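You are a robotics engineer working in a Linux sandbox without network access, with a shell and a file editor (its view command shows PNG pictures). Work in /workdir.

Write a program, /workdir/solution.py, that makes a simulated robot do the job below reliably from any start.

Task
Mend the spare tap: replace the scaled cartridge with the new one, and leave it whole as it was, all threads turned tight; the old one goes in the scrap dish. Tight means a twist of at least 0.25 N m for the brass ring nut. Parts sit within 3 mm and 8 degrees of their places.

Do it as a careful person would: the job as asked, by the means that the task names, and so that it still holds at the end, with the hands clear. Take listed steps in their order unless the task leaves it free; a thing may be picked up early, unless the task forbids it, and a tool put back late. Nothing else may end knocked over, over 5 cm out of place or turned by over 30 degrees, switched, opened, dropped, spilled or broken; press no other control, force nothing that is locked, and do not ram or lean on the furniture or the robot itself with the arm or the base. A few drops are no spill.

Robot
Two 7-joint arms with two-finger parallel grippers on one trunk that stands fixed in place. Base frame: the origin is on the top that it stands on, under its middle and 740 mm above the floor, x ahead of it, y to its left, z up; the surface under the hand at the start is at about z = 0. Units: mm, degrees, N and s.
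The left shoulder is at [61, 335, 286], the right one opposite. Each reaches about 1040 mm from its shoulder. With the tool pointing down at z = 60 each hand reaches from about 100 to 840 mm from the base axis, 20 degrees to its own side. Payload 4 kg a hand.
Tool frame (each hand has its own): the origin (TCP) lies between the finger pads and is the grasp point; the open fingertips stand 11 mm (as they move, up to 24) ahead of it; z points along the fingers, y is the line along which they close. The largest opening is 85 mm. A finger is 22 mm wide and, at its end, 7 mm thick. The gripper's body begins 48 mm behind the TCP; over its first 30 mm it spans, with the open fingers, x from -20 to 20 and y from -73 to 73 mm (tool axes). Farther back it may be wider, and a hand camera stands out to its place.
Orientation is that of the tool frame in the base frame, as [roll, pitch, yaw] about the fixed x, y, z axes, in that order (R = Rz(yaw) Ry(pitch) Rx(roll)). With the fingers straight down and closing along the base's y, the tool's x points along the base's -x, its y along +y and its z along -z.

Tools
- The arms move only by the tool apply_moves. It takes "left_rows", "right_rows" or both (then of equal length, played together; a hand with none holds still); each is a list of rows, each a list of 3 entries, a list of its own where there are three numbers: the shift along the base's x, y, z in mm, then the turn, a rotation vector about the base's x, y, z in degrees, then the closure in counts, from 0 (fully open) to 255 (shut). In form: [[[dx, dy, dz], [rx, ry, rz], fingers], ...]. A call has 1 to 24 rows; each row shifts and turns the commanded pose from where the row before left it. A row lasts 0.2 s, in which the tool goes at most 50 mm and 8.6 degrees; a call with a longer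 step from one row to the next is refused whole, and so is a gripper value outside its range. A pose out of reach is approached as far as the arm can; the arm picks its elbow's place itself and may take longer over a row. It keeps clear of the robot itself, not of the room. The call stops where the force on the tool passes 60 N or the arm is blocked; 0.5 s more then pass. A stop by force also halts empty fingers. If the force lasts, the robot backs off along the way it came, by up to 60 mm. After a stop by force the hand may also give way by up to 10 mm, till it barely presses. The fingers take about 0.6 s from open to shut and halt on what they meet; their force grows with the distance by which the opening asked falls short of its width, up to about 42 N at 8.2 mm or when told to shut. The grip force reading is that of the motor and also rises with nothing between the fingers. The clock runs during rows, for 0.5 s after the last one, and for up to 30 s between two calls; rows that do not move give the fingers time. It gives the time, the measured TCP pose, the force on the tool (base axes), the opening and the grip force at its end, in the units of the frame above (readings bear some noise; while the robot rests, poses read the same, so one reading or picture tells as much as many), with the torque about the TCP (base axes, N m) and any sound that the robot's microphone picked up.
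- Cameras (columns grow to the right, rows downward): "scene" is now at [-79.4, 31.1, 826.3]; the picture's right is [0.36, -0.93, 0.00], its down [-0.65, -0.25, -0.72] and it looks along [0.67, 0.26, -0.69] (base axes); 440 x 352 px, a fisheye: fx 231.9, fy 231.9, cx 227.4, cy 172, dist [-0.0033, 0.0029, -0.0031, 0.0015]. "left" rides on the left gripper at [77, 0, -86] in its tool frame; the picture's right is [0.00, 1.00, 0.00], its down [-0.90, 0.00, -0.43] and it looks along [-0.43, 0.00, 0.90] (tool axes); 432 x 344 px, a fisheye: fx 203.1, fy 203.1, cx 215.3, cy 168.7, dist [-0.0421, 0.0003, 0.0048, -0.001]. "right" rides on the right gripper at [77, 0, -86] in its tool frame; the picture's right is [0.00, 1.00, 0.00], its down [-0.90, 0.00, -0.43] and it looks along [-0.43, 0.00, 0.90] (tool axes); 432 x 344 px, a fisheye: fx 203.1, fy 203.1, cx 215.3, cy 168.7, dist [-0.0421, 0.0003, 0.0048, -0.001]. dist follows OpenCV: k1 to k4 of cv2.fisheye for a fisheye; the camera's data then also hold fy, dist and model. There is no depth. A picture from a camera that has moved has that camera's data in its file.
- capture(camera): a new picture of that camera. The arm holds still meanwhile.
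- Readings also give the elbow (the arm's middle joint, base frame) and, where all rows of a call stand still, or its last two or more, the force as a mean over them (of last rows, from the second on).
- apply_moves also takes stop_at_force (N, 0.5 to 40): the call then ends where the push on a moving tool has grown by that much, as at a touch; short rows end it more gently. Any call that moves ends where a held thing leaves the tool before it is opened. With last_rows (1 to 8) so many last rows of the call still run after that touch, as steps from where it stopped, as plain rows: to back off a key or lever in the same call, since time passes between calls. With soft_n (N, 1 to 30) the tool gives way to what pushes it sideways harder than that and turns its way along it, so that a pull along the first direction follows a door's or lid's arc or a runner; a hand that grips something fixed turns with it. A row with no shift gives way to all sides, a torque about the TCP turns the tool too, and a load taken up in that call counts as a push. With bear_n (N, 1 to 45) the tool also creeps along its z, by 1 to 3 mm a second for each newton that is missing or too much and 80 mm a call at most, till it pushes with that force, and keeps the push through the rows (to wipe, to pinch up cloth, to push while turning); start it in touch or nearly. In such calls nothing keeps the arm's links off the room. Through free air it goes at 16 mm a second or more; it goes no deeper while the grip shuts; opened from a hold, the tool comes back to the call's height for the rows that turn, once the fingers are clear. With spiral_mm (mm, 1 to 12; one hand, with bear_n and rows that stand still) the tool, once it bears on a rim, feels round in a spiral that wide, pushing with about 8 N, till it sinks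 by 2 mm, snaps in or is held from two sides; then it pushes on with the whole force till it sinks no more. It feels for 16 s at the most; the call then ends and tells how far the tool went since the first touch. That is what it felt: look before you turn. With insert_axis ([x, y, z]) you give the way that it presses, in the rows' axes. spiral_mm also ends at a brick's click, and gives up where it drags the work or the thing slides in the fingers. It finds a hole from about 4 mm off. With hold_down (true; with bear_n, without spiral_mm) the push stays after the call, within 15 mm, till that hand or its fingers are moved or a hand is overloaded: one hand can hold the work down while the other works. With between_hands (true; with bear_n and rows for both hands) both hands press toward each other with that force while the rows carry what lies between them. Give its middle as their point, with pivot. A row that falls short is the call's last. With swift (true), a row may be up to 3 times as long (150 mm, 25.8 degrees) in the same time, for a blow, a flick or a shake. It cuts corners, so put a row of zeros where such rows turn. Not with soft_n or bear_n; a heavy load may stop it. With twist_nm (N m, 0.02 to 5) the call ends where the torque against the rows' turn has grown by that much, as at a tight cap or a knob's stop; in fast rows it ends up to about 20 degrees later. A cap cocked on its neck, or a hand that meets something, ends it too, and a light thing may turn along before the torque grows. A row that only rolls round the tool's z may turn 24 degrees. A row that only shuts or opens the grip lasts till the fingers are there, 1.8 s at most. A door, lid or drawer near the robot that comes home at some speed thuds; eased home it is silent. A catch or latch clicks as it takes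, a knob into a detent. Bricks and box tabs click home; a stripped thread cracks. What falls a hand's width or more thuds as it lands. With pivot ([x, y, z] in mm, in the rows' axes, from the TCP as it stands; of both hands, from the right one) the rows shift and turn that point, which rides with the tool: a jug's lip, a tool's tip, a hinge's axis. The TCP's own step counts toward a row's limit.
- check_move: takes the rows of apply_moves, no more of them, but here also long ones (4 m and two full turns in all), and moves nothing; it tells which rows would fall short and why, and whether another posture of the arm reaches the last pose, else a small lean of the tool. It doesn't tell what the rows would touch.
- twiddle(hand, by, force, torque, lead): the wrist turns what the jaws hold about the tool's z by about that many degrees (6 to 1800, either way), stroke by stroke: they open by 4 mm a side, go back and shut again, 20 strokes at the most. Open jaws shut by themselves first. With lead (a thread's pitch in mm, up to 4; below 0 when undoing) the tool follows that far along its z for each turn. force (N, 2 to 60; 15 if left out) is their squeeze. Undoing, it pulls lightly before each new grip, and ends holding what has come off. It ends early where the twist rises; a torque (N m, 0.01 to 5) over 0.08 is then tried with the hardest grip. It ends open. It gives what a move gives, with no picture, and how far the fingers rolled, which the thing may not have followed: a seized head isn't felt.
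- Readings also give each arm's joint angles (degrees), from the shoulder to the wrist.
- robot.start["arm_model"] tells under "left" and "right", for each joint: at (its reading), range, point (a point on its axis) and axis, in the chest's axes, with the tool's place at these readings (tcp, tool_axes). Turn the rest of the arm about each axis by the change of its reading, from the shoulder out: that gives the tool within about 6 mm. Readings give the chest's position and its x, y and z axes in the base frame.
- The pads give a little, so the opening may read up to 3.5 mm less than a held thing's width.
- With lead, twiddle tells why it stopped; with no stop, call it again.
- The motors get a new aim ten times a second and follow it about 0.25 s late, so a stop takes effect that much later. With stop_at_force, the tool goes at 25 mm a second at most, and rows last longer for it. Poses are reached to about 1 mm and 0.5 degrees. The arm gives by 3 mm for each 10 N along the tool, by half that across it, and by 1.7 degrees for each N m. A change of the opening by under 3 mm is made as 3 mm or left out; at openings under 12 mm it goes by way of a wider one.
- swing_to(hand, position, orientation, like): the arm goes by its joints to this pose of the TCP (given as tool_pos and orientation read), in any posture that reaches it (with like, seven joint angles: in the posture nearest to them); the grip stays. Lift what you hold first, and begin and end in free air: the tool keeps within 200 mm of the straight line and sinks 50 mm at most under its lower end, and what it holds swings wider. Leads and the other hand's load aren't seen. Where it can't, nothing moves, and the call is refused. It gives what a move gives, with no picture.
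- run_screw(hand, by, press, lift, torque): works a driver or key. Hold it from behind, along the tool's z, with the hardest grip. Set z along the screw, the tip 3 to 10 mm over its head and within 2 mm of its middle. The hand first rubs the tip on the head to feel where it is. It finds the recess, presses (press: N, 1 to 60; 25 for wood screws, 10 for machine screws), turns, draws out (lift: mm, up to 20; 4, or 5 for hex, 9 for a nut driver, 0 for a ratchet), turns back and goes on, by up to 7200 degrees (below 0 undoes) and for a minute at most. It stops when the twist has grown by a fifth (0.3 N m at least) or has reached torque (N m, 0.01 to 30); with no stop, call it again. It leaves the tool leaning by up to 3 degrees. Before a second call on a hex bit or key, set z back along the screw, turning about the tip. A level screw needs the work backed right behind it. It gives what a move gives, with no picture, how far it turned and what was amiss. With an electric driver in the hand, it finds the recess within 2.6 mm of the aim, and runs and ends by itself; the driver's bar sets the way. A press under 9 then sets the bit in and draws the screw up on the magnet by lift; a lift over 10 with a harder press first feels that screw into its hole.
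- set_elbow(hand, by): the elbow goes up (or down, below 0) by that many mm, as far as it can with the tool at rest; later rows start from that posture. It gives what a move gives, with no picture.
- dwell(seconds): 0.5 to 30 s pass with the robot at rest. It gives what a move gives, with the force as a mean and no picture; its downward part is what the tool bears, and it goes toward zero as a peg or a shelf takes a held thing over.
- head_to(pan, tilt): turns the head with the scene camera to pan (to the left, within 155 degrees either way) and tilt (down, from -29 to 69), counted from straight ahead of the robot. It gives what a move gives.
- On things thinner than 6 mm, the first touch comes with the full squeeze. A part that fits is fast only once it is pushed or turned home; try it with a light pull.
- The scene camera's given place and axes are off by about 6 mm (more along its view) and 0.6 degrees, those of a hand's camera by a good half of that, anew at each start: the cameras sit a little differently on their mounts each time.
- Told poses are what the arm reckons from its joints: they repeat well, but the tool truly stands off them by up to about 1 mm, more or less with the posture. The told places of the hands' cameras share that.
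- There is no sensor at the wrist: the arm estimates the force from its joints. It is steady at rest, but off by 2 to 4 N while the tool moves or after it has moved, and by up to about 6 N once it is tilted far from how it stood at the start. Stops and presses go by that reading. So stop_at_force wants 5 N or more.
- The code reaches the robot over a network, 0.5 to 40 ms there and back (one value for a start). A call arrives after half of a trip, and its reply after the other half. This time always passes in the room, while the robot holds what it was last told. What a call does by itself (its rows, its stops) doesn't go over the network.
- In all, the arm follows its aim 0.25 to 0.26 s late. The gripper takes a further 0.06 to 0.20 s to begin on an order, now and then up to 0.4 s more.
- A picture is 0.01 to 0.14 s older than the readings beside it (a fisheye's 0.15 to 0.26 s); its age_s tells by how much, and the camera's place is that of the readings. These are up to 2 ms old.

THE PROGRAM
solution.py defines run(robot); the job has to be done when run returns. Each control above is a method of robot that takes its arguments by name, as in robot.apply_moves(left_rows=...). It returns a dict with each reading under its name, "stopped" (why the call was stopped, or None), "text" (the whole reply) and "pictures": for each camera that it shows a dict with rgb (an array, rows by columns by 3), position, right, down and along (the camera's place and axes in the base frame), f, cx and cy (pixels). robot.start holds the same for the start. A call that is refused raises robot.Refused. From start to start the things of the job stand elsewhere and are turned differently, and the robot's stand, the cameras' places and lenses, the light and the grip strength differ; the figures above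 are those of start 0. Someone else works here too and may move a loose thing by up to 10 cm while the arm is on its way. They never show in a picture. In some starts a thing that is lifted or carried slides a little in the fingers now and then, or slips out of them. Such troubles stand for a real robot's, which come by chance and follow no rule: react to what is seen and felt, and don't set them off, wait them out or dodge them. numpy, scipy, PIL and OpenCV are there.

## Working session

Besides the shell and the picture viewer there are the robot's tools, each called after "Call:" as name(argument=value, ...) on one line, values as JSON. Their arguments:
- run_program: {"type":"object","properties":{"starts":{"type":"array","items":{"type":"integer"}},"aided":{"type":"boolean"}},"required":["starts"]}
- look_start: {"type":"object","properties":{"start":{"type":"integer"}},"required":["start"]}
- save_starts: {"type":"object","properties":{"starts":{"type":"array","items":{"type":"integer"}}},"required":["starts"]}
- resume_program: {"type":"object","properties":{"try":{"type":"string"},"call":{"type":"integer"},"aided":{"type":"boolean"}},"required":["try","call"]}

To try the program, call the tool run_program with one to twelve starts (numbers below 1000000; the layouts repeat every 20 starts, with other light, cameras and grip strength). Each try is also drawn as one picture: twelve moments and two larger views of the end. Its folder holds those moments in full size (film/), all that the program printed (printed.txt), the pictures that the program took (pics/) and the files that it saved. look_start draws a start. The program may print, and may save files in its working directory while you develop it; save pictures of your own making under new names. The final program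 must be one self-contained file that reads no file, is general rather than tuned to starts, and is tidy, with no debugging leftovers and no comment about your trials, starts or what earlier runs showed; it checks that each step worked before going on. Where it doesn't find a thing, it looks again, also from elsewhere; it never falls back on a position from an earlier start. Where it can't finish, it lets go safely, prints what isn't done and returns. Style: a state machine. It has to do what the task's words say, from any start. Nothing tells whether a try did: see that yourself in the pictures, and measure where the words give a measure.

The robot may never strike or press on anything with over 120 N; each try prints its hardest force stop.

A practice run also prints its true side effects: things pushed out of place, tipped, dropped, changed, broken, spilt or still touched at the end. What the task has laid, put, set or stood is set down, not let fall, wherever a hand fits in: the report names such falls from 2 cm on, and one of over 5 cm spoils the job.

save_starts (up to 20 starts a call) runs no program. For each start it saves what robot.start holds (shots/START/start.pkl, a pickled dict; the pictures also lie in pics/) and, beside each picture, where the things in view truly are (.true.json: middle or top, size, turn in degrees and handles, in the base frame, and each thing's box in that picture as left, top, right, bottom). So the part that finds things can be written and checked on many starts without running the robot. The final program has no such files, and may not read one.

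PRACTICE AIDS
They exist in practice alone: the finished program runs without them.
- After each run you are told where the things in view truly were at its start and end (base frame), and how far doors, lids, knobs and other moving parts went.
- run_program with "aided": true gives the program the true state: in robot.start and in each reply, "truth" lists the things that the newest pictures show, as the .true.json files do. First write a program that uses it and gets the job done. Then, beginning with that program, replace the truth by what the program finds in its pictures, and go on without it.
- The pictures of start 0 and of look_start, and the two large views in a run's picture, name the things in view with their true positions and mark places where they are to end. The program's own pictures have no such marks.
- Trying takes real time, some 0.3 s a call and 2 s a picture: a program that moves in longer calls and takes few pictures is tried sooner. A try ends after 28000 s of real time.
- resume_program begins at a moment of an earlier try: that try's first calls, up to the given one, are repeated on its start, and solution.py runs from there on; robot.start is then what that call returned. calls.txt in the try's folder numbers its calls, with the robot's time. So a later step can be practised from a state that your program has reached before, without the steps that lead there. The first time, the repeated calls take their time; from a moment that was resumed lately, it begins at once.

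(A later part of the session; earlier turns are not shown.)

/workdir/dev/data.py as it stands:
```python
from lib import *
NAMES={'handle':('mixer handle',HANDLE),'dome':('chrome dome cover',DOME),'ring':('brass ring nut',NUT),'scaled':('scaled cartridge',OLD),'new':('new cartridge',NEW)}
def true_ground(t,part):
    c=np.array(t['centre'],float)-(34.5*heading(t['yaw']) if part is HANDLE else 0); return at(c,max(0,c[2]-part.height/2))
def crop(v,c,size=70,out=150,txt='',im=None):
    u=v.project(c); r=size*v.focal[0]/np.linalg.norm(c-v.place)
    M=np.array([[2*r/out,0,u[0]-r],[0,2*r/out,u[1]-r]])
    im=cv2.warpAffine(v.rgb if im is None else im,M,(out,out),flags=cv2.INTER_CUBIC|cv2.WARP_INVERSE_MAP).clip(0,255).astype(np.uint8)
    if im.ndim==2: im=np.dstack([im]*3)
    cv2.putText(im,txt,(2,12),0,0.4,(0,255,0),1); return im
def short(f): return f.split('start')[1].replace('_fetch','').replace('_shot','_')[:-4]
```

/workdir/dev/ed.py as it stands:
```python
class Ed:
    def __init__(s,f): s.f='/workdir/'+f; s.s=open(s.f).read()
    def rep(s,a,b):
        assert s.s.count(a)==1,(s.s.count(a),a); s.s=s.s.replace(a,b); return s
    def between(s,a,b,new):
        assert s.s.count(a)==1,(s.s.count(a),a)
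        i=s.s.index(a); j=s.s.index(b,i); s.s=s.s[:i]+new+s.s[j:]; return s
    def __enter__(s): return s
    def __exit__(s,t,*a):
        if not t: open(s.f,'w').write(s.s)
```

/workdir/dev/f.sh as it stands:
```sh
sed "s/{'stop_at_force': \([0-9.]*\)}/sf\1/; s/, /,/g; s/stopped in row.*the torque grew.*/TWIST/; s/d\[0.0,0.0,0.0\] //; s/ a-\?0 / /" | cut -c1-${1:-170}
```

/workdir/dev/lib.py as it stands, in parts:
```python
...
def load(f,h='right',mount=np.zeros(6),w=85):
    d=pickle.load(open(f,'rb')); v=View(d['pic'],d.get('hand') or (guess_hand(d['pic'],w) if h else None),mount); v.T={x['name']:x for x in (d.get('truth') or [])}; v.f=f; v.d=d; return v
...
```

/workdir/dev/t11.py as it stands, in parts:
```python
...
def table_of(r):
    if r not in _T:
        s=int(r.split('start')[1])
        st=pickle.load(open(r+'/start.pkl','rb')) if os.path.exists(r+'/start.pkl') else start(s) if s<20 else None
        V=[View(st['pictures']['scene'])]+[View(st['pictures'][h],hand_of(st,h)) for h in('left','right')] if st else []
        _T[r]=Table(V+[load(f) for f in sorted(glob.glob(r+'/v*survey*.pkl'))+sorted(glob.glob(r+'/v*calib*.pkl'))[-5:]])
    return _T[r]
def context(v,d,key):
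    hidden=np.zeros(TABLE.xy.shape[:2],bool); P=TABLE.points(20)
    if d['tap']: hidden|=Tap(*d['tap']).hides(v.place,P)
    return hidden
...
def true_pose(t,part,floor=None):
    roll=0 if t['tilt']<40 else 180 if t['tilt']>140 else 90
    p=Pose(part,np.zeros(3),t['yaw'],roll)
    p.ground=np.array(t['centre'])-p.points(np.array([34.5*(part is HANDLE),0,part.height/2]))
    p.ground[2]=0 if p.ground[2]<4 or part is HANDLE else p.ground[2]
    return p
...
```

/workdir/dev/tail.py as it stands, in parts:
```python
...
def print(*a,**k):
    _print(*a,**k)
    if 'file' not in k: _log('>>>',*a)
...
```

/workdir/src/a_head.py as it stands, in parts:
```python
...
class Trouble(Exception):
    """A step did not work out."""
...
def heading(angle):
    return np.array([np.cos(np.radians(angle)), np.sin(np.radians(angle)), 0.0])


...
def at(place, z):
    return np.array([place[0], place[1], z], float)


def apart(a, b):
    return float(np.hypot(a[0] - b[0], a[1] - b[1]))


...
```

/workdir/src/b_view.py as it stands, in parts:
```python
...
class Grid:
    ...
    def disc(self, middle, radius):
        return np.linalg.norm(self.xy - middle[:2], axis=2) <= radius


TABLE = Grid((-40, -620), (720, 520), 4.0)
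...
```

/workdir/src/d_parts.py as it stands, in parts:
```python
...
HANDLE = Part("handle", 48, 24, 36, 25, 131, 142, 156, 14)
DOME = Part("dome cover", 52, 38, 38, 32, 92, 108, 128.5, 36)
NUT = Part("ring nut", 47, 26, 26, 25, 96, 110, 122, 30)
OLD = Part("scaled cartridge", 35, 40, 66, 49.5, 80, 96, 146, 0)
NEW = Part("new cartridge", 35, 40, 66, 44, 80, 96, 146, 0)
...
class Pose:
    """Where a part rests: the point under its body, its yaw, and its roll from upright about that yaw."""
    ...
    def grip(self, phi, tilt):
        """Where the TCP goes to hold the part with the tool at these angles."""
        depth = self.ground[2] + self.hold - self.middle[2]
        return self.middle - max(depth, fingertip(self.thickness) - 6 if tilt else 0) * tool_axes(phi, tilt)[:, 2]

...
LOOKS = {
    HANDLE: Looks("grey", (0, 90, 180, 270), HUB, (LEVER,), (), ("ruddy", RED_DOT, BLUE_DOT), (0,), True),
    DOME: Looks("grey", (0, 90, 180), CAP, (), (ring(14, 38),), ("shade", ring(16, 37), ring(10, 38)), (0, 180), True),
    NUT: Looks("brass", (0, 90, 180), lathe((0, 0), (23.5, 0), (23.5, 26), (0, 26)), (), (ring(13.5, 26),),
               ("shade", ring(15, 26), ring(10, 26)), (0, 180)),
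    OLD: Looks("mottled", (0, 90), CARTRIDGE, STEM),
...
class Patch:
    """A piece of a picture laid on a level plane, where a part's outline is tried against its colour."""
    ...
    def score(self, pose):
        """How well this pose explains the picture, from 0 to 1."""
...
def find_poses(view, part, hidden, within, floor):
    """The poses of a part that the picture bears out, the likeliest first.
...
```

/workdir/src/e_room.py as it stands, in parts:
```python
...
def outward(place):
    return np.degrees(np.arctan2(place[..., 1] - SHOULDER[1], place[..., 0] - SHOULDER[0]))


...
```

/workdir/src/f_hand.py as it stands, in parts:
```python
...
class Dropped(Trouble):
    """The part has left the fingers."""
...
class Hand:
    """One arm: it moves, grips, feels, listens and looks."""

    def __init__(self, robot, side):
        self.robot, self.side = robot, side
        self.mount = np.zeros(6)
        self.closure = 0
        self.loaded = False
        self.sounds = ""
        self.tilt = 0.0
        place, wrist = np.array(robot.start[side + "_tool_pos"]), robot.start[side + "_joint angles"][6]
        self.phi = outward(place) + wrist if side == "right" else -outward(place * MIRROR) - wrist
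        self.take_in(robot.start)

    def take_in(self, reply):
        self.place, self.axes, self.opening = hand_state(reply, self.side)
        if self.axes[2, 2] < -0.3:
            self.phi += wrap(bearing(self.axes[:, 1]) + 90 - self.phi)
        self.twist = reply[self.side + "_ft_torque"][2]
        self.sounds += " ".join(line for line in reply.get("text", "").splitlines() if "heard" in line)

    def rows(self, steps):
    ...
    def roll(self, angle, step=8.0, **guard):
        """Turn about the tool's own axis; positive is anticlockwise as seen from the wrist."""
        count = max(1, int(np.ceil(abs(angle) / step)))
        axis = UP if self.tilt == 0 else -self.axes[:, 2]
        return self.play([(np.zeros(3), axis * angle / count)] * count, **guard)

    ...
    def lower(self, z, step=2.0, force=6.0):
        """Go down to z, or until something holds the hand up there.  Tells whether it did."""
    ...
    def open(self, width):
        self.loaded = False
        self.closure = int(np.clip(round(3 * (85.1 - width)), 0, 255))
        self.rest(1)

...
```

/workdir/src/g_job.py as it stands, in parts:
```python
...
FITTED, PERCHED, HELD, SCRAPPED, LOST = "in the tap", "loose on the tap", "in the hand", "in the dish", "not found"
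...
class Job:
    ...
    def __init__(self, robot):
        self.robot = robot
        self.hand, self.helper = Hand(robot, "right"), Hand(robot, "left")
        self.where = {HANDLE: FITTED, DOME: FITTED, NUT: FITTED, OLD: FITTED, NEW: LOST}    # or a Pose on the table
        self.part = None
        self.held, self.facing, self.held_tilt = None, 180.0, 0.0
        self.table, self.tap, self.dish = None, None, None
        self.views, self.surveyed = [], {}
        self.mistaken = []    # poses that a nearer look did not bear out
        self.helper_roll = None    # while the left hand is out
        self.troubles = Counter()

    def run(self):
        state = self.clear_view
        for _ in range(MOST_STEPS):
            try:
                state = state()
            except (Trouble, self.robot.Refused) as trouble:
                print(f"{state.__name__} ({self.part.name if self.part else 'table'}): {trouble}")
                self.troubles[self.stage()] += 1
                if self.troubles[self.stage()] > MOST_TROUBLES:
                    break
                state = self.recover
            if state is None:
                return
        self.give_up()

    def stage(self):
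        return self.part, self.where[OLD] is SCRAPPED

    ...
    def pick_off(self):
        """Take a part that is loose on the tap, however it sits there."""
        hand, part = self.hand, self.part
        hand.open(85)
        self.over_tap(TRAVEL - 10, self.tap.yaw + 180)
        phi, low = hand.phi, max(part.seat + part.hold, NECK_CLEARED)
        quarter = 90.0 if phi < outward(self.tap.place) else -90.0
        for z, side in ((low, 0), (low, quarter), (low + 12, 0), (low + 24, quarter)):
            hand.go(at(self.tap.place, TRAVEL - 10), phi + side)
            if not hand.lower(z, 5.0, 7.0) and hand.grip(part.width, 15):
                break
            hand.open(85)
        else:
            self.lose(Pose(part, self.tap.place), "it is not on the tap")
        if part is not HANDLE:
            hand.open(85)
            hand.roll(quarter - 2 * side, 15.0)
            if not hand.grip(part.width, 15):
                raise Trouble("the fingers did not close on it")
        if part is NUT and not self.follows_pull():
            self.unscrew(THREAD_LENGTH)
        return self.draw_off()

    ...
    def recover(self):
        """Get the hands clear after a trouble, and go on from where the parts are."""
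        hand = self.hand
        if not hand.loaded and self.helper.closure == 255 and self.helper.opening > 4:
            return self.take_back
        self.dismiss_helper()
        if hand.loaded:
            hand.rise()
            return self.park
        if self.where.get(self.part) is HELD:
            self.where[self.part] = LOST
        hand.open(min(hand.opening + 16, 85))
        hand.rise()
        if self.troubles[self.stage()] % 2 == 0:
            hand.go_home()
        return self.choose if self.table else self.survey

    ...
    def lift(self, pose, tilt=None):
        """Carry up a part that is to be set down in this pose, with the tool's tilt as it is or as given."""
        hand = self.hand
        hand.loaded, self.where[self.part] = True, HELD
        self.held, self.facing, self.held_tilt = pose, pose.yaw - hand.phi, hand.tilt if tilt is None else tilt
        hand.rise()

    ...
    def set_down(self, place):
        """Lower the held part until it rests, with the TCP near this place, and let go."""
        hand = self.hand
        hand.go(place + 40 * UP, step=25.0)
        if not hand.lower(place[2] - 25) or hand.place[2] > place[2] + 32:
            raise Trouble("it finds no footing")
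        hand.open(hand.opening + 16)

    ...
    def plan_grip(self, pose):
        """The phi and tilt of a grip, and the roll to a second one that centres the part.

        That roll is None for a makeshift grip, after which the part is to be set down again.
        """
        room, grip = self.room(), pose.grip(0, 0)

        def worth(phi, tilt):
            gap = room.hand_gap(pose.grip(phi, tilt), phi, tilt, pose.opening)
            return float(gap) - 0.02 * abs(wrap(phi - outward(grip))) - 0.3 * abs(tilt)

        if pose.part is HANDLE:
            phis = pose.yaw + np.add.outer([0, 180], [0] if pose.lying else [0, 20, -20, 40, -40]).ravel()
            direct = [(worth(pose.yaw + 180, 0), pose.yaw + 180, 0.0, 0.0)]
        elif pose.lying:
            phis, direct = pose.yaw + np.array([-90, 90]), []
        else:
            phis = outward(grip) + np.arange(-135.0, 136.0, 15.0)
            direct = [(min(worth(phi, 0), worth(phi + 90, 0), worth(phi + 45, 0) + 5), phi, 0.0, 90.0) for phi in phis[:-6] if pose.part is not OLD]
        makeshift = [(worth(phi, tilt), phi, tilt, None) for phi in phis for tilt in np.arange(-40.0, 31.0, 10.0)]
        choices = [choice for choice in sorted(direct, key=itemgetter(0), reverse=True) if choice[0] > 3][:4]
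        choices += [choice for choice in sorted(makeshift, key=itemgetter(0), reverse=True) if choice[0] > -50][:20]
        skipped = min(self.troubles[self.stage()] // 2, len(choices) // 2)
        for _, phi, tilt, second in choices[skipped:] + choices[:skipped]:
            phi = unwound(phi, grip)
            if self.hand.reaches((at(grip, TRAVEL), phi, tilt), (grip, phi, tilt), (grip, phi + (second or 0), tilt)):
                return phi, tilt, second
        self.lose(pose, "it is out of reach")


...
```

```bash
cd /workdir && sed -n 112,135p runs/027_start109/log.txt | bash dev/f.sh 190; echo ...; sed -n 430,550p runs/027_start109/log.txt | bash dev/f.sh 190 | grep -v 'g[0-9]*  p .*j \[.*\]  $' | head -80
```

```text
102 169 fetch:dome g51  p [155.3,11.6,31.4] F [0.1,0.2,-0.1] Tz 0.06 w 68.0 j [64,36,-14,-80]  
103 170 fetch:dome a90 g51  p [155.1,11.7,30.8] F [-1.8,0.8,-2.6] Tz -0.07 w 68.0 j [48,41,-37,-17]  
104 172 fetch:dome g255  p [155.2,11.4,31.7] F [-1.1,-0.6,-2.8] Tz -0.03 w 52.1 j [48,41,-37,-17]  
105 174 fetch:dome d[0.0,0.0,183.3] g255  p [154.2,11.4,214.6] F [0.4,-1.2,-1.5] Tz -0.08 w 52.1 j [28,23,-61,6]  
107 178 stand_up:dome d[45.8,40.6,0.4] a-45 g255  p [200.3,51.9,215.4] F [-0.3,0.1,-3.1] Tz -0.05 w 52.1 j [38,25,-45,-29]  
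108 180 stand_up:dome d[-0.3,0.1,-143.4] g255  p [199.2,51.8,71.9] F [-0.7,0.2,-1.0] Tz -0.02 w 52.1 j [46,38,-35,-41]  
109 185 stand_up:dome d[0.0,0.0,-47.2] g255 sf6.0 p [200.0,52.1,31.8] F [0.2,1.0,0.1] Tz 0.04 w 52.1 j [49,42,-30,-44] STOP 
110 186 stand_up:dome d[0.0,0.0,-24.8] g255 sf6.0 p [200.1,52.1,31.6] F [0.8,0.7,-0.7] Tz 0.06 w 52.1 j [49,42,-30,-44] STOP 
111 187 stand_up:dome g51  p [200.0,52.1,31.6] F [0.6,0.8,-0.9] Tz 0.05 w 68.0 j [49,42,-30,-44]  
112 189 stand_up:dome d[4.3,7.4,-0.2] g51  p [204.5,59.1,32.2] F [-0.8,-0.6,-1.8] Tz 0.07 w 68.0 j [50,65,-34,-25]  
113 190 stand_up:dome g255  p [204.5,59.2,32.2] F [-0.6,-0.7,-1.3] Tz 0.08 w 52.1 j [50,65,-34,-25]  
>>> INJECTED SLIP
115 195 stand_up:dome d[0,0,0] g255  p [203.8,59.7,191.7] F [0.8,0.4,-3.1] Tz 0.02 w 0.0 j [50,52,-38,-25]  
>>> stand_up (dome cover): the part slipped out of the fingers
116 196 recover:dome g207  p [203.8,59.7,191.6] F [0.8,0.5,-3.0] Tz 0.02 w 16.0 j [50,52,-38,-25]  
117 197 recover:dome d[0.0,0.0,23.4] g207  p [204.8,59.4,215.6] F [-1.2,0.4,-3.0] Tz 0.17 w 16.0 j [50,50,-38,-25]  
118 199 recover:dome d[0.0,0.0,134.4] g207  p [204.3,59.3,307.6] F [-1.1,-1.3,-3.7] Tz 0.14 w 16.0 j [58,43,-20,-16]  ['right hand out of reach,approached as far as the arm can: row 5 (row 5
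119 200 recover:dome d[0.5,0.1,42.4] g207  p [204.3,59.2,310.0] F [-0.2,-1.0,-3.1] Tz 0.09 w 16.0 j [61,42,-12,-13]  ['right hand out of reach,approached as far as the arm can: row 1 (row 1:
>>> recover (dome cover): the arm cannot reach its aim
120 200 recover:dome g159  p [204.3,59.2,310.0] F [0.4,-1.5,-2.9] Tz 0.03 w 31.9 j [61,42,-13,-13]  
121 202 search:dome g0  p [204.3,59.2,310.0] F [0.4,-1.5,-2.9] Tz 0.03 w 85.1 j [61,42,-13,-13]  
122 203 search:dome g0  p [204.0,58.6,310.3] F [0.9,-0.1,-0.1] Tz -0.03 w 85.1 j [59,16,-14,-14]  
123 207 search:dome d[46.0,-58.6,39.7] a110 g0  p [250.7,0.5,349.2] F [-0.9,1.6,-2.0] Tz -0.04 w 85.1 j [36,12,-30,104]  
   TRUE dome cover [201.0,50.0,19.0] yaw -127.0 tilt 180
...
   TRUE ring nut [384.0,21.0,109.0] yaw 65.0 tilt 0
   TAP moved 0.35 [384.2,20.0] [0.1,-1.6]
402 672 press:ring d[0.0,0.0,-16.4] g165 sf6.0 p [383.8,19.8,145.5] F [-0.9,0.1,0.3] Tz -0.13 w 30.0 j [8,57,-76,26] STOP 
403 674 press:ring d[0.0,0.0,-5.8] g165 sf6.0 p [383.9,19.8,145.5] F [-1.1,0.6,-0.4] Tz -0.2 w 30.0 j [8,57,-76,26] STOP 
   TRUE dome cover [487.0,-366.0,26.0] yaw 120.0 tilt 90
   FOUND dome cover [([484.3,-370.6,0.0],16,90,np.float64(0.62)),([483.0,-369.8,0.0],0,0,np.float64(0.51)),([487.4,-367.2,0.0],0,180,np.float64(0.46))] 0.3s
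   TRUE dome cover [487.0,-366.0,26.0] yaw 120.0 tilt 90
   FOUND dome cover [([483.9,-364.2,0.0],-141,90,np.float64(0.62)),([485.8,-367.9,0.0],0,0,np.float64(0.52)),([484.0,-369.1,0.0],0,180,np.float64(0.44))] 0.2s
   TRUE dome cover [487.0,-366.0,26.0] yaw 120.0 tilt 90
   FOUND dome cover [([484.7,-369.6,0.0],-60,90,np.float64(0.62)),([487.7,-368.2,0.0],124,90,np.float64(0.61)),([483.1,-372.4,0.0],-47,90,np.float64(0.57))] 0.3s
   TRUE dome cover [487.0,-366.0,26.0] yaw 120.0 tilt 90
   FOUND dome cover [([484.7,-370.6,0.0],20,90,np.float64(0.65)),([483.1,-370.3,0.0],0,0,np.float64(0.54)),([487.4,-367.3,0.0],0,180,np.float64(0.47))] 0.3s
   TRUE dome cover [487.0,-366.0,26.0] yaw 120.0 tilt 90
   FOUND dome cover [([487.9,-367.9,0.0],120,90,np.float64(0.66)),([485.9,-367.3,0.0],0,0,np.float64(0.52)),([483.5,-367.9,0.0],0,180,np.float64(0.45))] 0.2s
>>> fetch (dome cover): the fingers cannot get round it
   TRUE dome cover [487.0,-366.0,26.0] yaw 120.0 tilt 90
   FOUND dome cover [([478.8,-363.6,0.0],-125,90,np.float64(0.66)),([485.8,-367.6,0.0],124,90,np.float64(0.65)),([482.3,-363.7,0.0],0,180,np.float64(0.54))] 0.3s
   TRUE dome cover [487.0,-366.0,26.0] yaw 120.0 tilt 90
   FOUND dome cover [([484.3,-370.0,0.0],-50,90,np.float64(0.67)),([483.2,-365.3,0.0],-148,90,np.float64(0.65)),([482.7,-366.1,0.0],-135,90,np.float64(0.63))] 0.3s
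   TRUE dome cover [487.0,-366.0,26.0] yaw 120.0 tilt 90
   FOUND dome cover [([484.4,-370.7,0.0],28,90,np.float64(0.68)),([483.5,-369.6,0.0],0,0,np.float64(0.55)),([487.8,-367.0,0.0],0,180,np.float64(0.46))] 0.2s
   TRUE dome cover [487.0,-366.0,26.0] yaw 120.0 tilt 90
   FOUND dome cover [([487.1,-368.3,0.0],125,90,np.float64(0.65)),([484.9,-368.4,0.0],0,0,np.float64(0.52)),([483.7,-369.0,0.0],0,180,np.float64(0.45))] 0.2s
   TRUE dome cover [487.0,-366.0,26.0] yaw 120.0 tilt 90
   FOUND dome cover [([482.8,-368.4,0.0],-128,90,np.float64(0.62)),([483.5,-369.6,0.0],0,0,np.float64(0.51)),([487.9,-367.7,0.0],0,180,np.float64(0.47))] 0.2s
   TRUE dome cover [487.0,-366.0,26.0] yaw 120.0 tilt 90
   FOUND dome cover [([484.5,-370.4,0.0],-51,90,np.float64(0.67)),([483.7,-365.7,0.0],-154,90,np.float64(0.64)),([489.9,-373.0,0.0],48,90,np.float64(0.56))] 0.4s
>>> fetch (dome cover): the fingers cannot get round it
453 745.7 SWING right [349.3,-134.9,440.5] [32.5,5.2,-1.5,76.6,0.2,98.1,146.0] None
   TRUE dome cover [487.0,-366.0,26.0] yaw 120.0 tilt 90
   FOUND dome cover [([487.8,-368.9,0.0],125,90,np.float64(0.64)),([479.5,-364.8,0.0],-107,90,np.float64(0.64)),([483.0,-363.8,0.0],0,180,np.float64(0.54))] 0.3s
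   TRUE dome cover [487.0,-366.0,26.0] yaw 120.0 tilt 90
   FOUND dome cover [([481.2,-371.2,0.0],-67,90,np.float64(0.65)),([482.0,-367.0,0.0],0,180,np.float64(0.56)),([484.0,-368.4,0.0],0,180,np.float64(0.54))] 0.3s
   TRUE dome cover [487.0,-366.0,26.0] yaw 120.0 tilt 90
   FOUND dome cover [([533.3,109.3,8.0],-22,90,np.float64(0.47)),([64.0,-284.6,0.0],0,0,np.float64(0.36)),([541.4,113.0,8.0],0,0,np.float64(0.35))] 0.3s
   TRUE dome cover [487.0,-366.0,26.0] yaw 120.0 tilt 90
   FOUND dome cover [([478.2,-359.0,0.0],-158,90,np.float64(0.65)),([484.9,-368.5,0.0],97,90,np.float64(0.58)),([493.9,-389.3,0.0],32,90,np.float64(0.48))] 0.4s
   TRUE dome cover [487.0,-366.0,26.0] yaw 120.0 tilt 90
   FOUND dome cover [([555.9,120.3,8.0],-147,90,np.float64(0.33)),([570.3,113.3,8.0],0,0,np.float64(0.28))] 0.2s
   TRUE dome cover [487.0,-366.0,26.0] yaw 120.0 tilt 90
   FOUND dome cover [([554.9,109.3,8.0],-120,90,np.float64(0.39)),([568.5,110.8,8.0],0,0,np.float64(0.3))] 0.2s
   TRUE dome cover [487.0,-366.0,26.0] yaw 120.0 tilt 90
   FOUND dome cover [([564.9,110.6,8.0],85,90,np.float64(0.52)),([551.6,113.7,8.0],0,180,np.float64(0.44)),([549.6,113.3,8.0],0,180,np.float64(0.44))] 0.3s
   TRUE dome cover [487.0,-366.0,26.0] yaw 120.0 tilt 90
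   FOUND dome cover [([565.3,112.3,8.0],108,90,np.float64(0.45)),([557.2,110.9,8.0],0,180,np.float64(0.45)),([557.7,111.4,8.0],0,180,np.float64(0.45))] 0.3s
   TRUE dome cover [487.0,-366.0,26.0] yaw 120.0 tilt 90
   FOUND dome cover [([574.5,110.8,8.0],-33,90,np.float64(0.43)),([575.6,111.1,8.0],-37,90,np.float64(0.42)),([571.6,112.4,8.0],0,180,np.float64(0.41))] 0.3s
   TRUE dome cover [487.0,-366.0,26.0] yaw 120.0 tilt 90
   FOUND dome cover [([578.7,114.4,8.0],0,180,np.float64(0.43)),([578.2,113.6,8.0],0,180,np.float64(0.42)),([566.4,137.9,8.0],-43,90,np.float64(0.3))] 0.3s
>>> fetch (dome cover): the fingers cannot get round it
   TRUE dome cover [487.0,-366.0,26.0] yaw 120.0 tilt 90
   FOUND dome cover [([478.3,-360.2,0.0],-157,90,np.float64(0.66)),([481.1,-373.5,0.0],-54,90,np.float64(0.62)),([492.7,-390.5,0.0],31,90,np.float64(0.49))] 0.4s
   TRUE dome cover [487.0,-366.0,26.0] yaw 120.0 tilt 90
   FOUND dome cover [([481.2,-372.5,0.0],-70,90,np.float64(0.64)),([481.9,-368.3,0.0],0,180,np.float64(0.56)),([482.7,-369.7,0.0],0,180,np.float64(0.55))] 0.3s
   TRUE dome cover [487.0,-366.0,26.0] yaw 120.0 tilt 90
   FOUND dome cover [([64.9,-284.3,0.0],0,0,np.float64(0.37)),([373.7,157.3,8.0],-86,90,np.float64(0.3)),([380.6,222.9,8.0],-10,90,np.float64(0.29))] 0.2s
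   TRUE dome cover [487.0,-366.0,26.0] yaw 120.0 tilt 90
   FOUND dome cover [([487.7,-369.0,0.0],113,90,np.float64(0.65)),([479.4,-365.5,0.0],-117,90,np.float64(0.63)),([482.4,-366.3,0.0],0,180,np.float64(0.54))] 0.2s
>>> fetch (dome cover): it is out of reach
498 813.0 SWING right [350.5,-135.3,440.0] [32.7,5.2,-1.0,76.6,0.0,98.1,146.3] None
```

```bash
cd /workdir && cat dev/t11.py; cat dev/base.py 2>/dev/null | head -30; du -sh runs; ls runs | wc -l
```

```text
from data import *
_T={}
def table_of(r):
    if r not in _T:
        s=int(r.split('start')[1])
        st=pickle.load(open(r+'/start.pkl','rb')) if os.path.exists(r+'/start.pkl') else start(s) if s<20 else None
        V=[View(st['pictures']['scene'])]+[View(st['pictures'][h],hand_of(st,h)) for h in('left','right')] if st else []
        _T[r]=Table(V+[load(f) for f in sorted(glob.glob(r+'/v*survey*.pkl'))+sorted(glob.glob(r+'/v*calib*.pkl'))[-5:]])
    return _T[r]
def context(v,d,key):
    hidden=np.zeros(TABLE.xy.shape[:2],bool); P=TABLE.points(20)
    if d['tap']: hidden|=Tap(*d['tap']).hides(v.place,P)
    return hidden
def find_part(*a):
    Q=find_poses(*a); 
    if Q: Q[0].next=next((q.score for q in Q if q.roll!=Q[0].roll or apart(q.ground,Q[0].ground)>15),0)
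    return Q[0] if Q else None
def true_pose(t,part,floor=None):
    roll=0 if t['tilt']<40 else 180 if t['tilt']>140 else 90
    p=Pose(part,np.zeros(3),t['yaw'],roll)
    p.ground=np.array(t['centre'])-p.points(np.array([34.5*(part is HANDLE),0,part.height/2]))
    p.ground[2]=0 if p.ground[2]<4 or part is HANDLE else p.ground[2]
    return p
def cases():
    for r in sorted(glob.glob('runs/020_start*'))+['runs/017_start1']+sorted(glob.glob('runs/02[2-9]_start*'))+sorted(glob.glob('runs/0[3-9]?_start*')):
        for f in sorted(glob.glob(r+'/v*fetch*.pkl')+glob.glob(r+'/v*shot*.pkl')):
            if FILTER and not any(k in f for k in FILTER): continue
            d=pickle.load(open(f,'rb'))
            if d['load']: continue
            key=f.split('_')[-1][:-4]; name,part=NAMES[key]; t={x['name']:x for x in d['truth'] or []}.get(name)
            if r>'runs/023':
                if not t: continue
                p=true_pose(t,part)
            elif 'where' in d:
                w=d['where'][part.name]
                if isinstance(w,str): continue
                p=Pose(part,np.array(w[0]),w[1],w[2])
                if t:
                    if part is HANDLE: p.yaw=t['yaw']
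                    p.ground[:2]+=(t['centre']-p.points(np.array([34.5*(part is HANDLE),0,part.height/2])))[:2]
            elif t: p=Pose(part,true_ground(t,part),t['yaw'],0)
            else: continue
            yield f,d,p,bool(t)
FILTER=[]
if __name__=='__main__':
    res=[]; FILTER=sys.argv[1:]
    for f,d,p,sure in cases():
        v=load(f,mount=d['mount']); t0=time.time(); r=os.path.dirname(f)
        q=find_part(v,p.part,context(v,d,0),TABLE.disc(p.ground,130),table_of(r).floor if r>'runs/02' else np.full(TABLE.xy.shape[:2],p.ground[2]))
        e=q and (q.ground-p.ground)[:2]@np.array([v.hand[1][:2,0],v.hand[1][:2,1]]).T
        res.append((f,p,q,e,v.hand[0][2],time.time()-t0,sure))
    for part in (HANDLE,DOME,NUT,OLD,NEW):
      for roll in (0,90,180,270):
        for lo,hi in ((250,500),(150,250),(55,150),(0,55)):
            R=[r for r in res if r[1].part is part and r[1].roll==roll and lo<=r[4]<hi]
            if not R: continue
            ok=[r for r in R if r[2] and r[2].roll==roll and np.linalg.norm(r[3])<10]
            E=np.array([r[3] for r in ok]).reshape(-1,2); Y=np.array([wrap(r[2].yaw-r[1].yaw) for r in ok]) if part is HANDLE or roll==90 else np.zeros(1)
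            print(part.name[:6],roll,'z',lo,f'{len(ok)}/{len(R)}',*((E.mean(0).round(1),np.abs(E).max(0).round(1),'yaw',np.abs(Y).max().round(),'dz',max(abs(r[2].ground[2]-r[1].ground[2]) for r in ok).round(),'sc',round(min(r[2].score for r in ok),2),round(np.median([r[2].score for r in ok]),2),'lead',round(min(r[2].score-r[2].next for r in ok),2)) if ok else ()),[(r[0][5:8]+':'+short(r[0]).split('_')[0],r[2] and (int(r[2].roll),int(np.linalg.norm(r[3])),round(r[2].score,2))) for r in R if not any(r is o for o in ok)][:4])
import numpy as np, cv2, pickle, json
from scipy.spatial.transform import Rotation as Rot
def R_of(o): return Rot.from_euler('xyz',o,degrees=True).as_matrix()
def Rz(a): return Rot.from_euler('z',a,degrees=True).as_matrix()
def Ry(a): return Rot.from_euler('y',a,degrees=True).as_matrix()
def Rx(a): return Rot.from_euler('x',a,degrees=True).as_matrix()
DOWN=np.diag([-1.,1,-1])
CAMP=np.array([77.,0,-86]); CAMA=np.array([-0.431,0,0.9023])
class B:
    def __init__(s,robot):
        s.r=robot; s.last=robot.start; s.g={'left':0,'right':0}; s.n=0
    def pose(s,h): return np.array(s.last[h+'_tool_pos'],float),R_of(s.last[h+'_orientation'])
    def show(s,h,tag=''):
        l=s.last
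        print(tag,h,'t',l['clock'],'p',l[h+'_tool_pos'],'o',l[h+'_orientation'],'F',l[h+'_contact_force'],'T',l[h+'_ft_torque'],'w',l[h+'_grip_width'],'gf',l[h+'_grip_force'],'j7',l[h+'_joint angles'][6],'stop',l['stopped'])
    def rows(s,h,rows,**k):
        s.last=s.r.apply_moves(**{h+'_rows':rows},**k); s.g[h]=rows[-1][2]; return s.last
    def goto(s,h,p,R=None,step=40,g=None,**k):
        p0,R0=s.pose(h)
        if R is None: R=R0
        if g is None: g=s.g[h]
        d=np.array(p,float)-p0; rv=Rot.from_matrix(R@R0.T).as_rotvec(degrees=True)
        n=int(max(1,np.ceil(np.linalg.norm(d)/step),np.ceil(np.linalg.norm(rv)/8)))
        row=[(d/n).tolist(),(rv/n).tolist(),int(g)]
        while n>0:
            m=min(n,24); n-=m
            s.rows(h,[row]*m,**k)
            if s.last['stopped']: break
        return s.last
    def grip(s,h,g): return s.rows(h,[[[0,0,0],[0,0,0],int(g)]])
3.1G	runs
78
```

```bash
cd /workdir && cp -r src dev/src_027 && python3 - <<'E'
import sys; sys.path.insert(0,'dev')
from ed import Ed
with Ed('src/d_parts.py') as e:
    e.rep('108, 128.5, 36)','108, 128.5, 30)')
with Ed('src/g_job.py') as e:
    e.rep("""        self.troubles = Counter()
""","""        self.troubles = Counter()
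        self.misses = 0    # troubles since something was last lifted
""")
    e.rep("""                self.troubles[self.stage()] += 1
""","""                self.troubles[self.stage()] += 1
                self.misses += 1
""")
    e.rep("if self.troubles[self.stage()] % 2 == 0:","if self.misses % 2 == 0:")
    e.rep("skipped = min(self.troubles[self.stage()] // 2, len(choices) // 2)","skipped = min(self.misses // 2, len(choices) // 2)")
    e.rep("hand.loaded, self.where[self.part] = True, HELD","hand.loaded, self.where[self.part], self.misses = True, HELD, 0")
    e.rep("""        quarter = 90.0 if phi < outward(self.tap.place) else -90.0
""","""        quarter = 90.0 if phi < outward(self.tap.place) else -90.0
        least = 9.0 if part in (OLD, NEW) else part.width    # more than the fingers would meet without it
""")
    e.rep("and hand.grip(part.width, 15):\n                break","and hand.grip(least, 70 - least):\n                break")
    e.rep("""        if part is not HANDLE:
            hand.open(85)
            hand.roll(quarter - 2 * side, 15.0)
            if not hand.grip(part.width, 15):
                raise Trouble("the fingers did not close on it")
""","")
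    e.rep("if not hand.lower(place[2] - 25) or","if not hand.lower(0) or")
with Ed('src/f_hand.py') as e:
    e.rep('''        self.sounds = ""\n''','')
    e.rep('''        self.sounds += " ".join(line for line in reply.get("text", "").splitlines() if "heard" in line)\n''','')
E
grep -n "Dropped\|sounds" src/*.py dev/tail.py; cat dev/data.py; dev/build.sh dev 0
```

```text
src/f_hand.py:4:class Dropped(Trouble):
src/f_hand.py:56:                raise Dropped("the part slipped out of the fingers")
src/g_job.py:271:            raise Dropped("it slipped out of the left hand")
from lib import *
NAMES={'handle':('mixer handle',HANDLE),'dome':('chrome dome cover',DOME),'ring':('brass ring nut',NUT),'scaled':('scaled cartridge',OLD),'new':('new cartridge',NEW)}
def true_ground(t,part):
    c=np.array(t['centre'],float)-(34.5*heading(t['yaw']) if part is HANDLE else 0); return at(c,max(0,c[2]-part.height/2))
def crop(v,c,size=70,out=150,txt='',im=None):
    u=v.project(c); r=size*v.focal[0]/np.linalg.norm(c-v.place)
    M=np.array([[2*r/out,0,u[0]-r],[0,2*r/out,u[1]-r]])
    im=cv2.warpAffine(v.rgb if im is None else im,M,(out,out),flags=cv2.INTER_CUBIC|cv2.WARP_INVERSE_MAP).clip(0,255).astype(np.uint8)
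    if im.ndim==2: im=np.dstack([im]*3)
    cv2.putText(im,txt,(2,12),0,0.4,(0,255,0),1); return im
def short(f): return f.split('start')[1].replace('_fetch','').replace('_shot','_')[:-4]
1575 solution.py
```

```bash
cd /workdir && python3 - <<'E'
import sys; sys.path.insert(0,'dev')
from ed import Ed
with Ed('src/f_hand.py') as e:
    e.rep('''class Dropped(Trouble):
    """The part has left the fingers."""


''','')
    e.rep('raise Dropped(','raise Trouble(')
    e.rep('it moves, grips, feels, listens and looks','it moves, grips, feels and looks')
with Ed('src/g_job.py') as e:
    e.rep('raise Dropped(','raise Trouble(')
E
dev/build.sh dev 0; cat dev/lib.py
cat > dev/t30.py <<'E'
from t11 import *
def table(patch,view,part,blob,floor):
    T={}
    for roll in LOOKS[part].rolls:
        pose=Pose(part,at(blob,floor),0.0,roll)
        yaws=range(0,360,15) if pose.lying or part is HANDLE else [0]
        for yaw in yaws:
            p=replace(pose,yaw=float(yaw)); best=patch.score(p)
            for step in (4,2):
                for _ in range(4):
                    tr=[replace(p,ground=p.ground+step*heading(a)) for a in range(0,360,90)]
                    sc=[patch.score(q) for q in tr]
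                    if max(sc)<=best: break
                    best,p=max(sc),tr[int(np.argmax(sc))]
            T[roll,yaw]=(best,p.ground)
    return T
out=[]
for r in sorted(glob.glob('runs/02[4-9]_start*')):
    for f in sorted(glob.glob(r+'/v*fetch*.pkl')+glob.glob(r+'/v*search*.pkl'),key=lambda f:int(os.path.basename(f)[1:].split('_')[0])):
        d=pickle.load(open(f,'rb'))
        if d['load']: continue
        key=f.split('_')[-1][:-4]; name,part=NAMES[key]; t={x['name']:x for x in d['truth'] or []}.get(name)
        if not t or t['centre'][2]>60: continue
        p=true_pose(t,part)
        if p.roll==0 and part in(NEW,NUT) and hash(r)%3: continue
        v=load(f,mount=d['mount']); hid=context(v,d,0); fl=table_of(r).floor
        Q=[q for q in find_poses(v,part,hid,TABLE.disc(p.ground,60),fl) if apart(q.ground,p.ground)<20]
        if not Q: out.append((f,key,(p.ground,p.yaw,p.roll,t['tilt']),None,None,v.hand[0][2])); continue
        q=Q[0]; t0=time.process_time()
        patch=Patch(v,part,q.middle,hid)
        T=table(patch,v,part,q.ground,q.ground[2])
        out.append((f,key,(p.ground,p.yaw,p.roll,t['tilt']),(q.ground,q.yaw,q.roll,q.score),T,v.hand[0][2],time.process_time()-t0))
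    pickle.dump(out,open('dev/t30.pkl','wb'))
print('done')
E
cd /workdir && PYTHONPATH=dev nohup python3 dev/t30.py > dev/t30.out 2>&1 &
```

```text
1571 solution.py
import sys,pickle,glob,time,os
sys.path.insert(0,'/workdir/dev')
from mont import mont
for f in sorted(glob.glob('/workdir/src/[a-e]_*.py')): exec(compile(open(f).read(),f,'exec'))
from geo import start,struth
def hand_of(r,h): return (np.array(r[h+'_tool_pos'],float),Rotation.from_euler('xyz',r[h+'_orientation'],degrees=True).as_matrix(),r[h+'_grip_width'])
def guess_hand(c,w):
    y=np.array(c['right']); a=np.array(c['along']); dn=np.array(c['down']); z=0.9023*a-0.431*dn; R=np.array([np.cross(y,z),y,z]).T
    return (np.array(c['position'])-R@[77,0,-86],R,w)
def load(f,h='right',mount=np.zeros(6),w=85):
    d=pickle.load(open(f,'rb')); v=View(d['pic'],d.get('hand') or (guess_hand(d['pic'],w) if h else None),mount); v.T={x['name']:x for x in (d.get('truth') or [])}; v.f=f; v.d=d; return v
def true_tap(T):
    t=T['spare mixer tap']; u=heading(t['yaw']); c=[at(t['centre'],0)-35*u]
    return Tap(np.mean(c,0),t['yaw'])
def draw(v,pts=(),s=2,col=(0,255,0),px=()):
    im=cv2.resize(np.clip(v.rgb,0,255).astype(np.uint8),None,fx=s,fy=s,interpolation=cv2.INTER_CUBIC)
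    cols=[(0,255,0),(255,0,255),(0,255,255),(255,255,0)]
    for P,c in zip([v.project(np.asarray(p)).reshape(-1,2) for p in pts]+list(px),cols):
        for u in P: cv2.circle(im,tuple(np.rint(((u+0.5)*s-0.5)*16).astype(int)),12,c,-1,cv2.LINE_AA,4)
    return im
np.set_printoptions(precision=2,suppress=True,linewidth=200)
```

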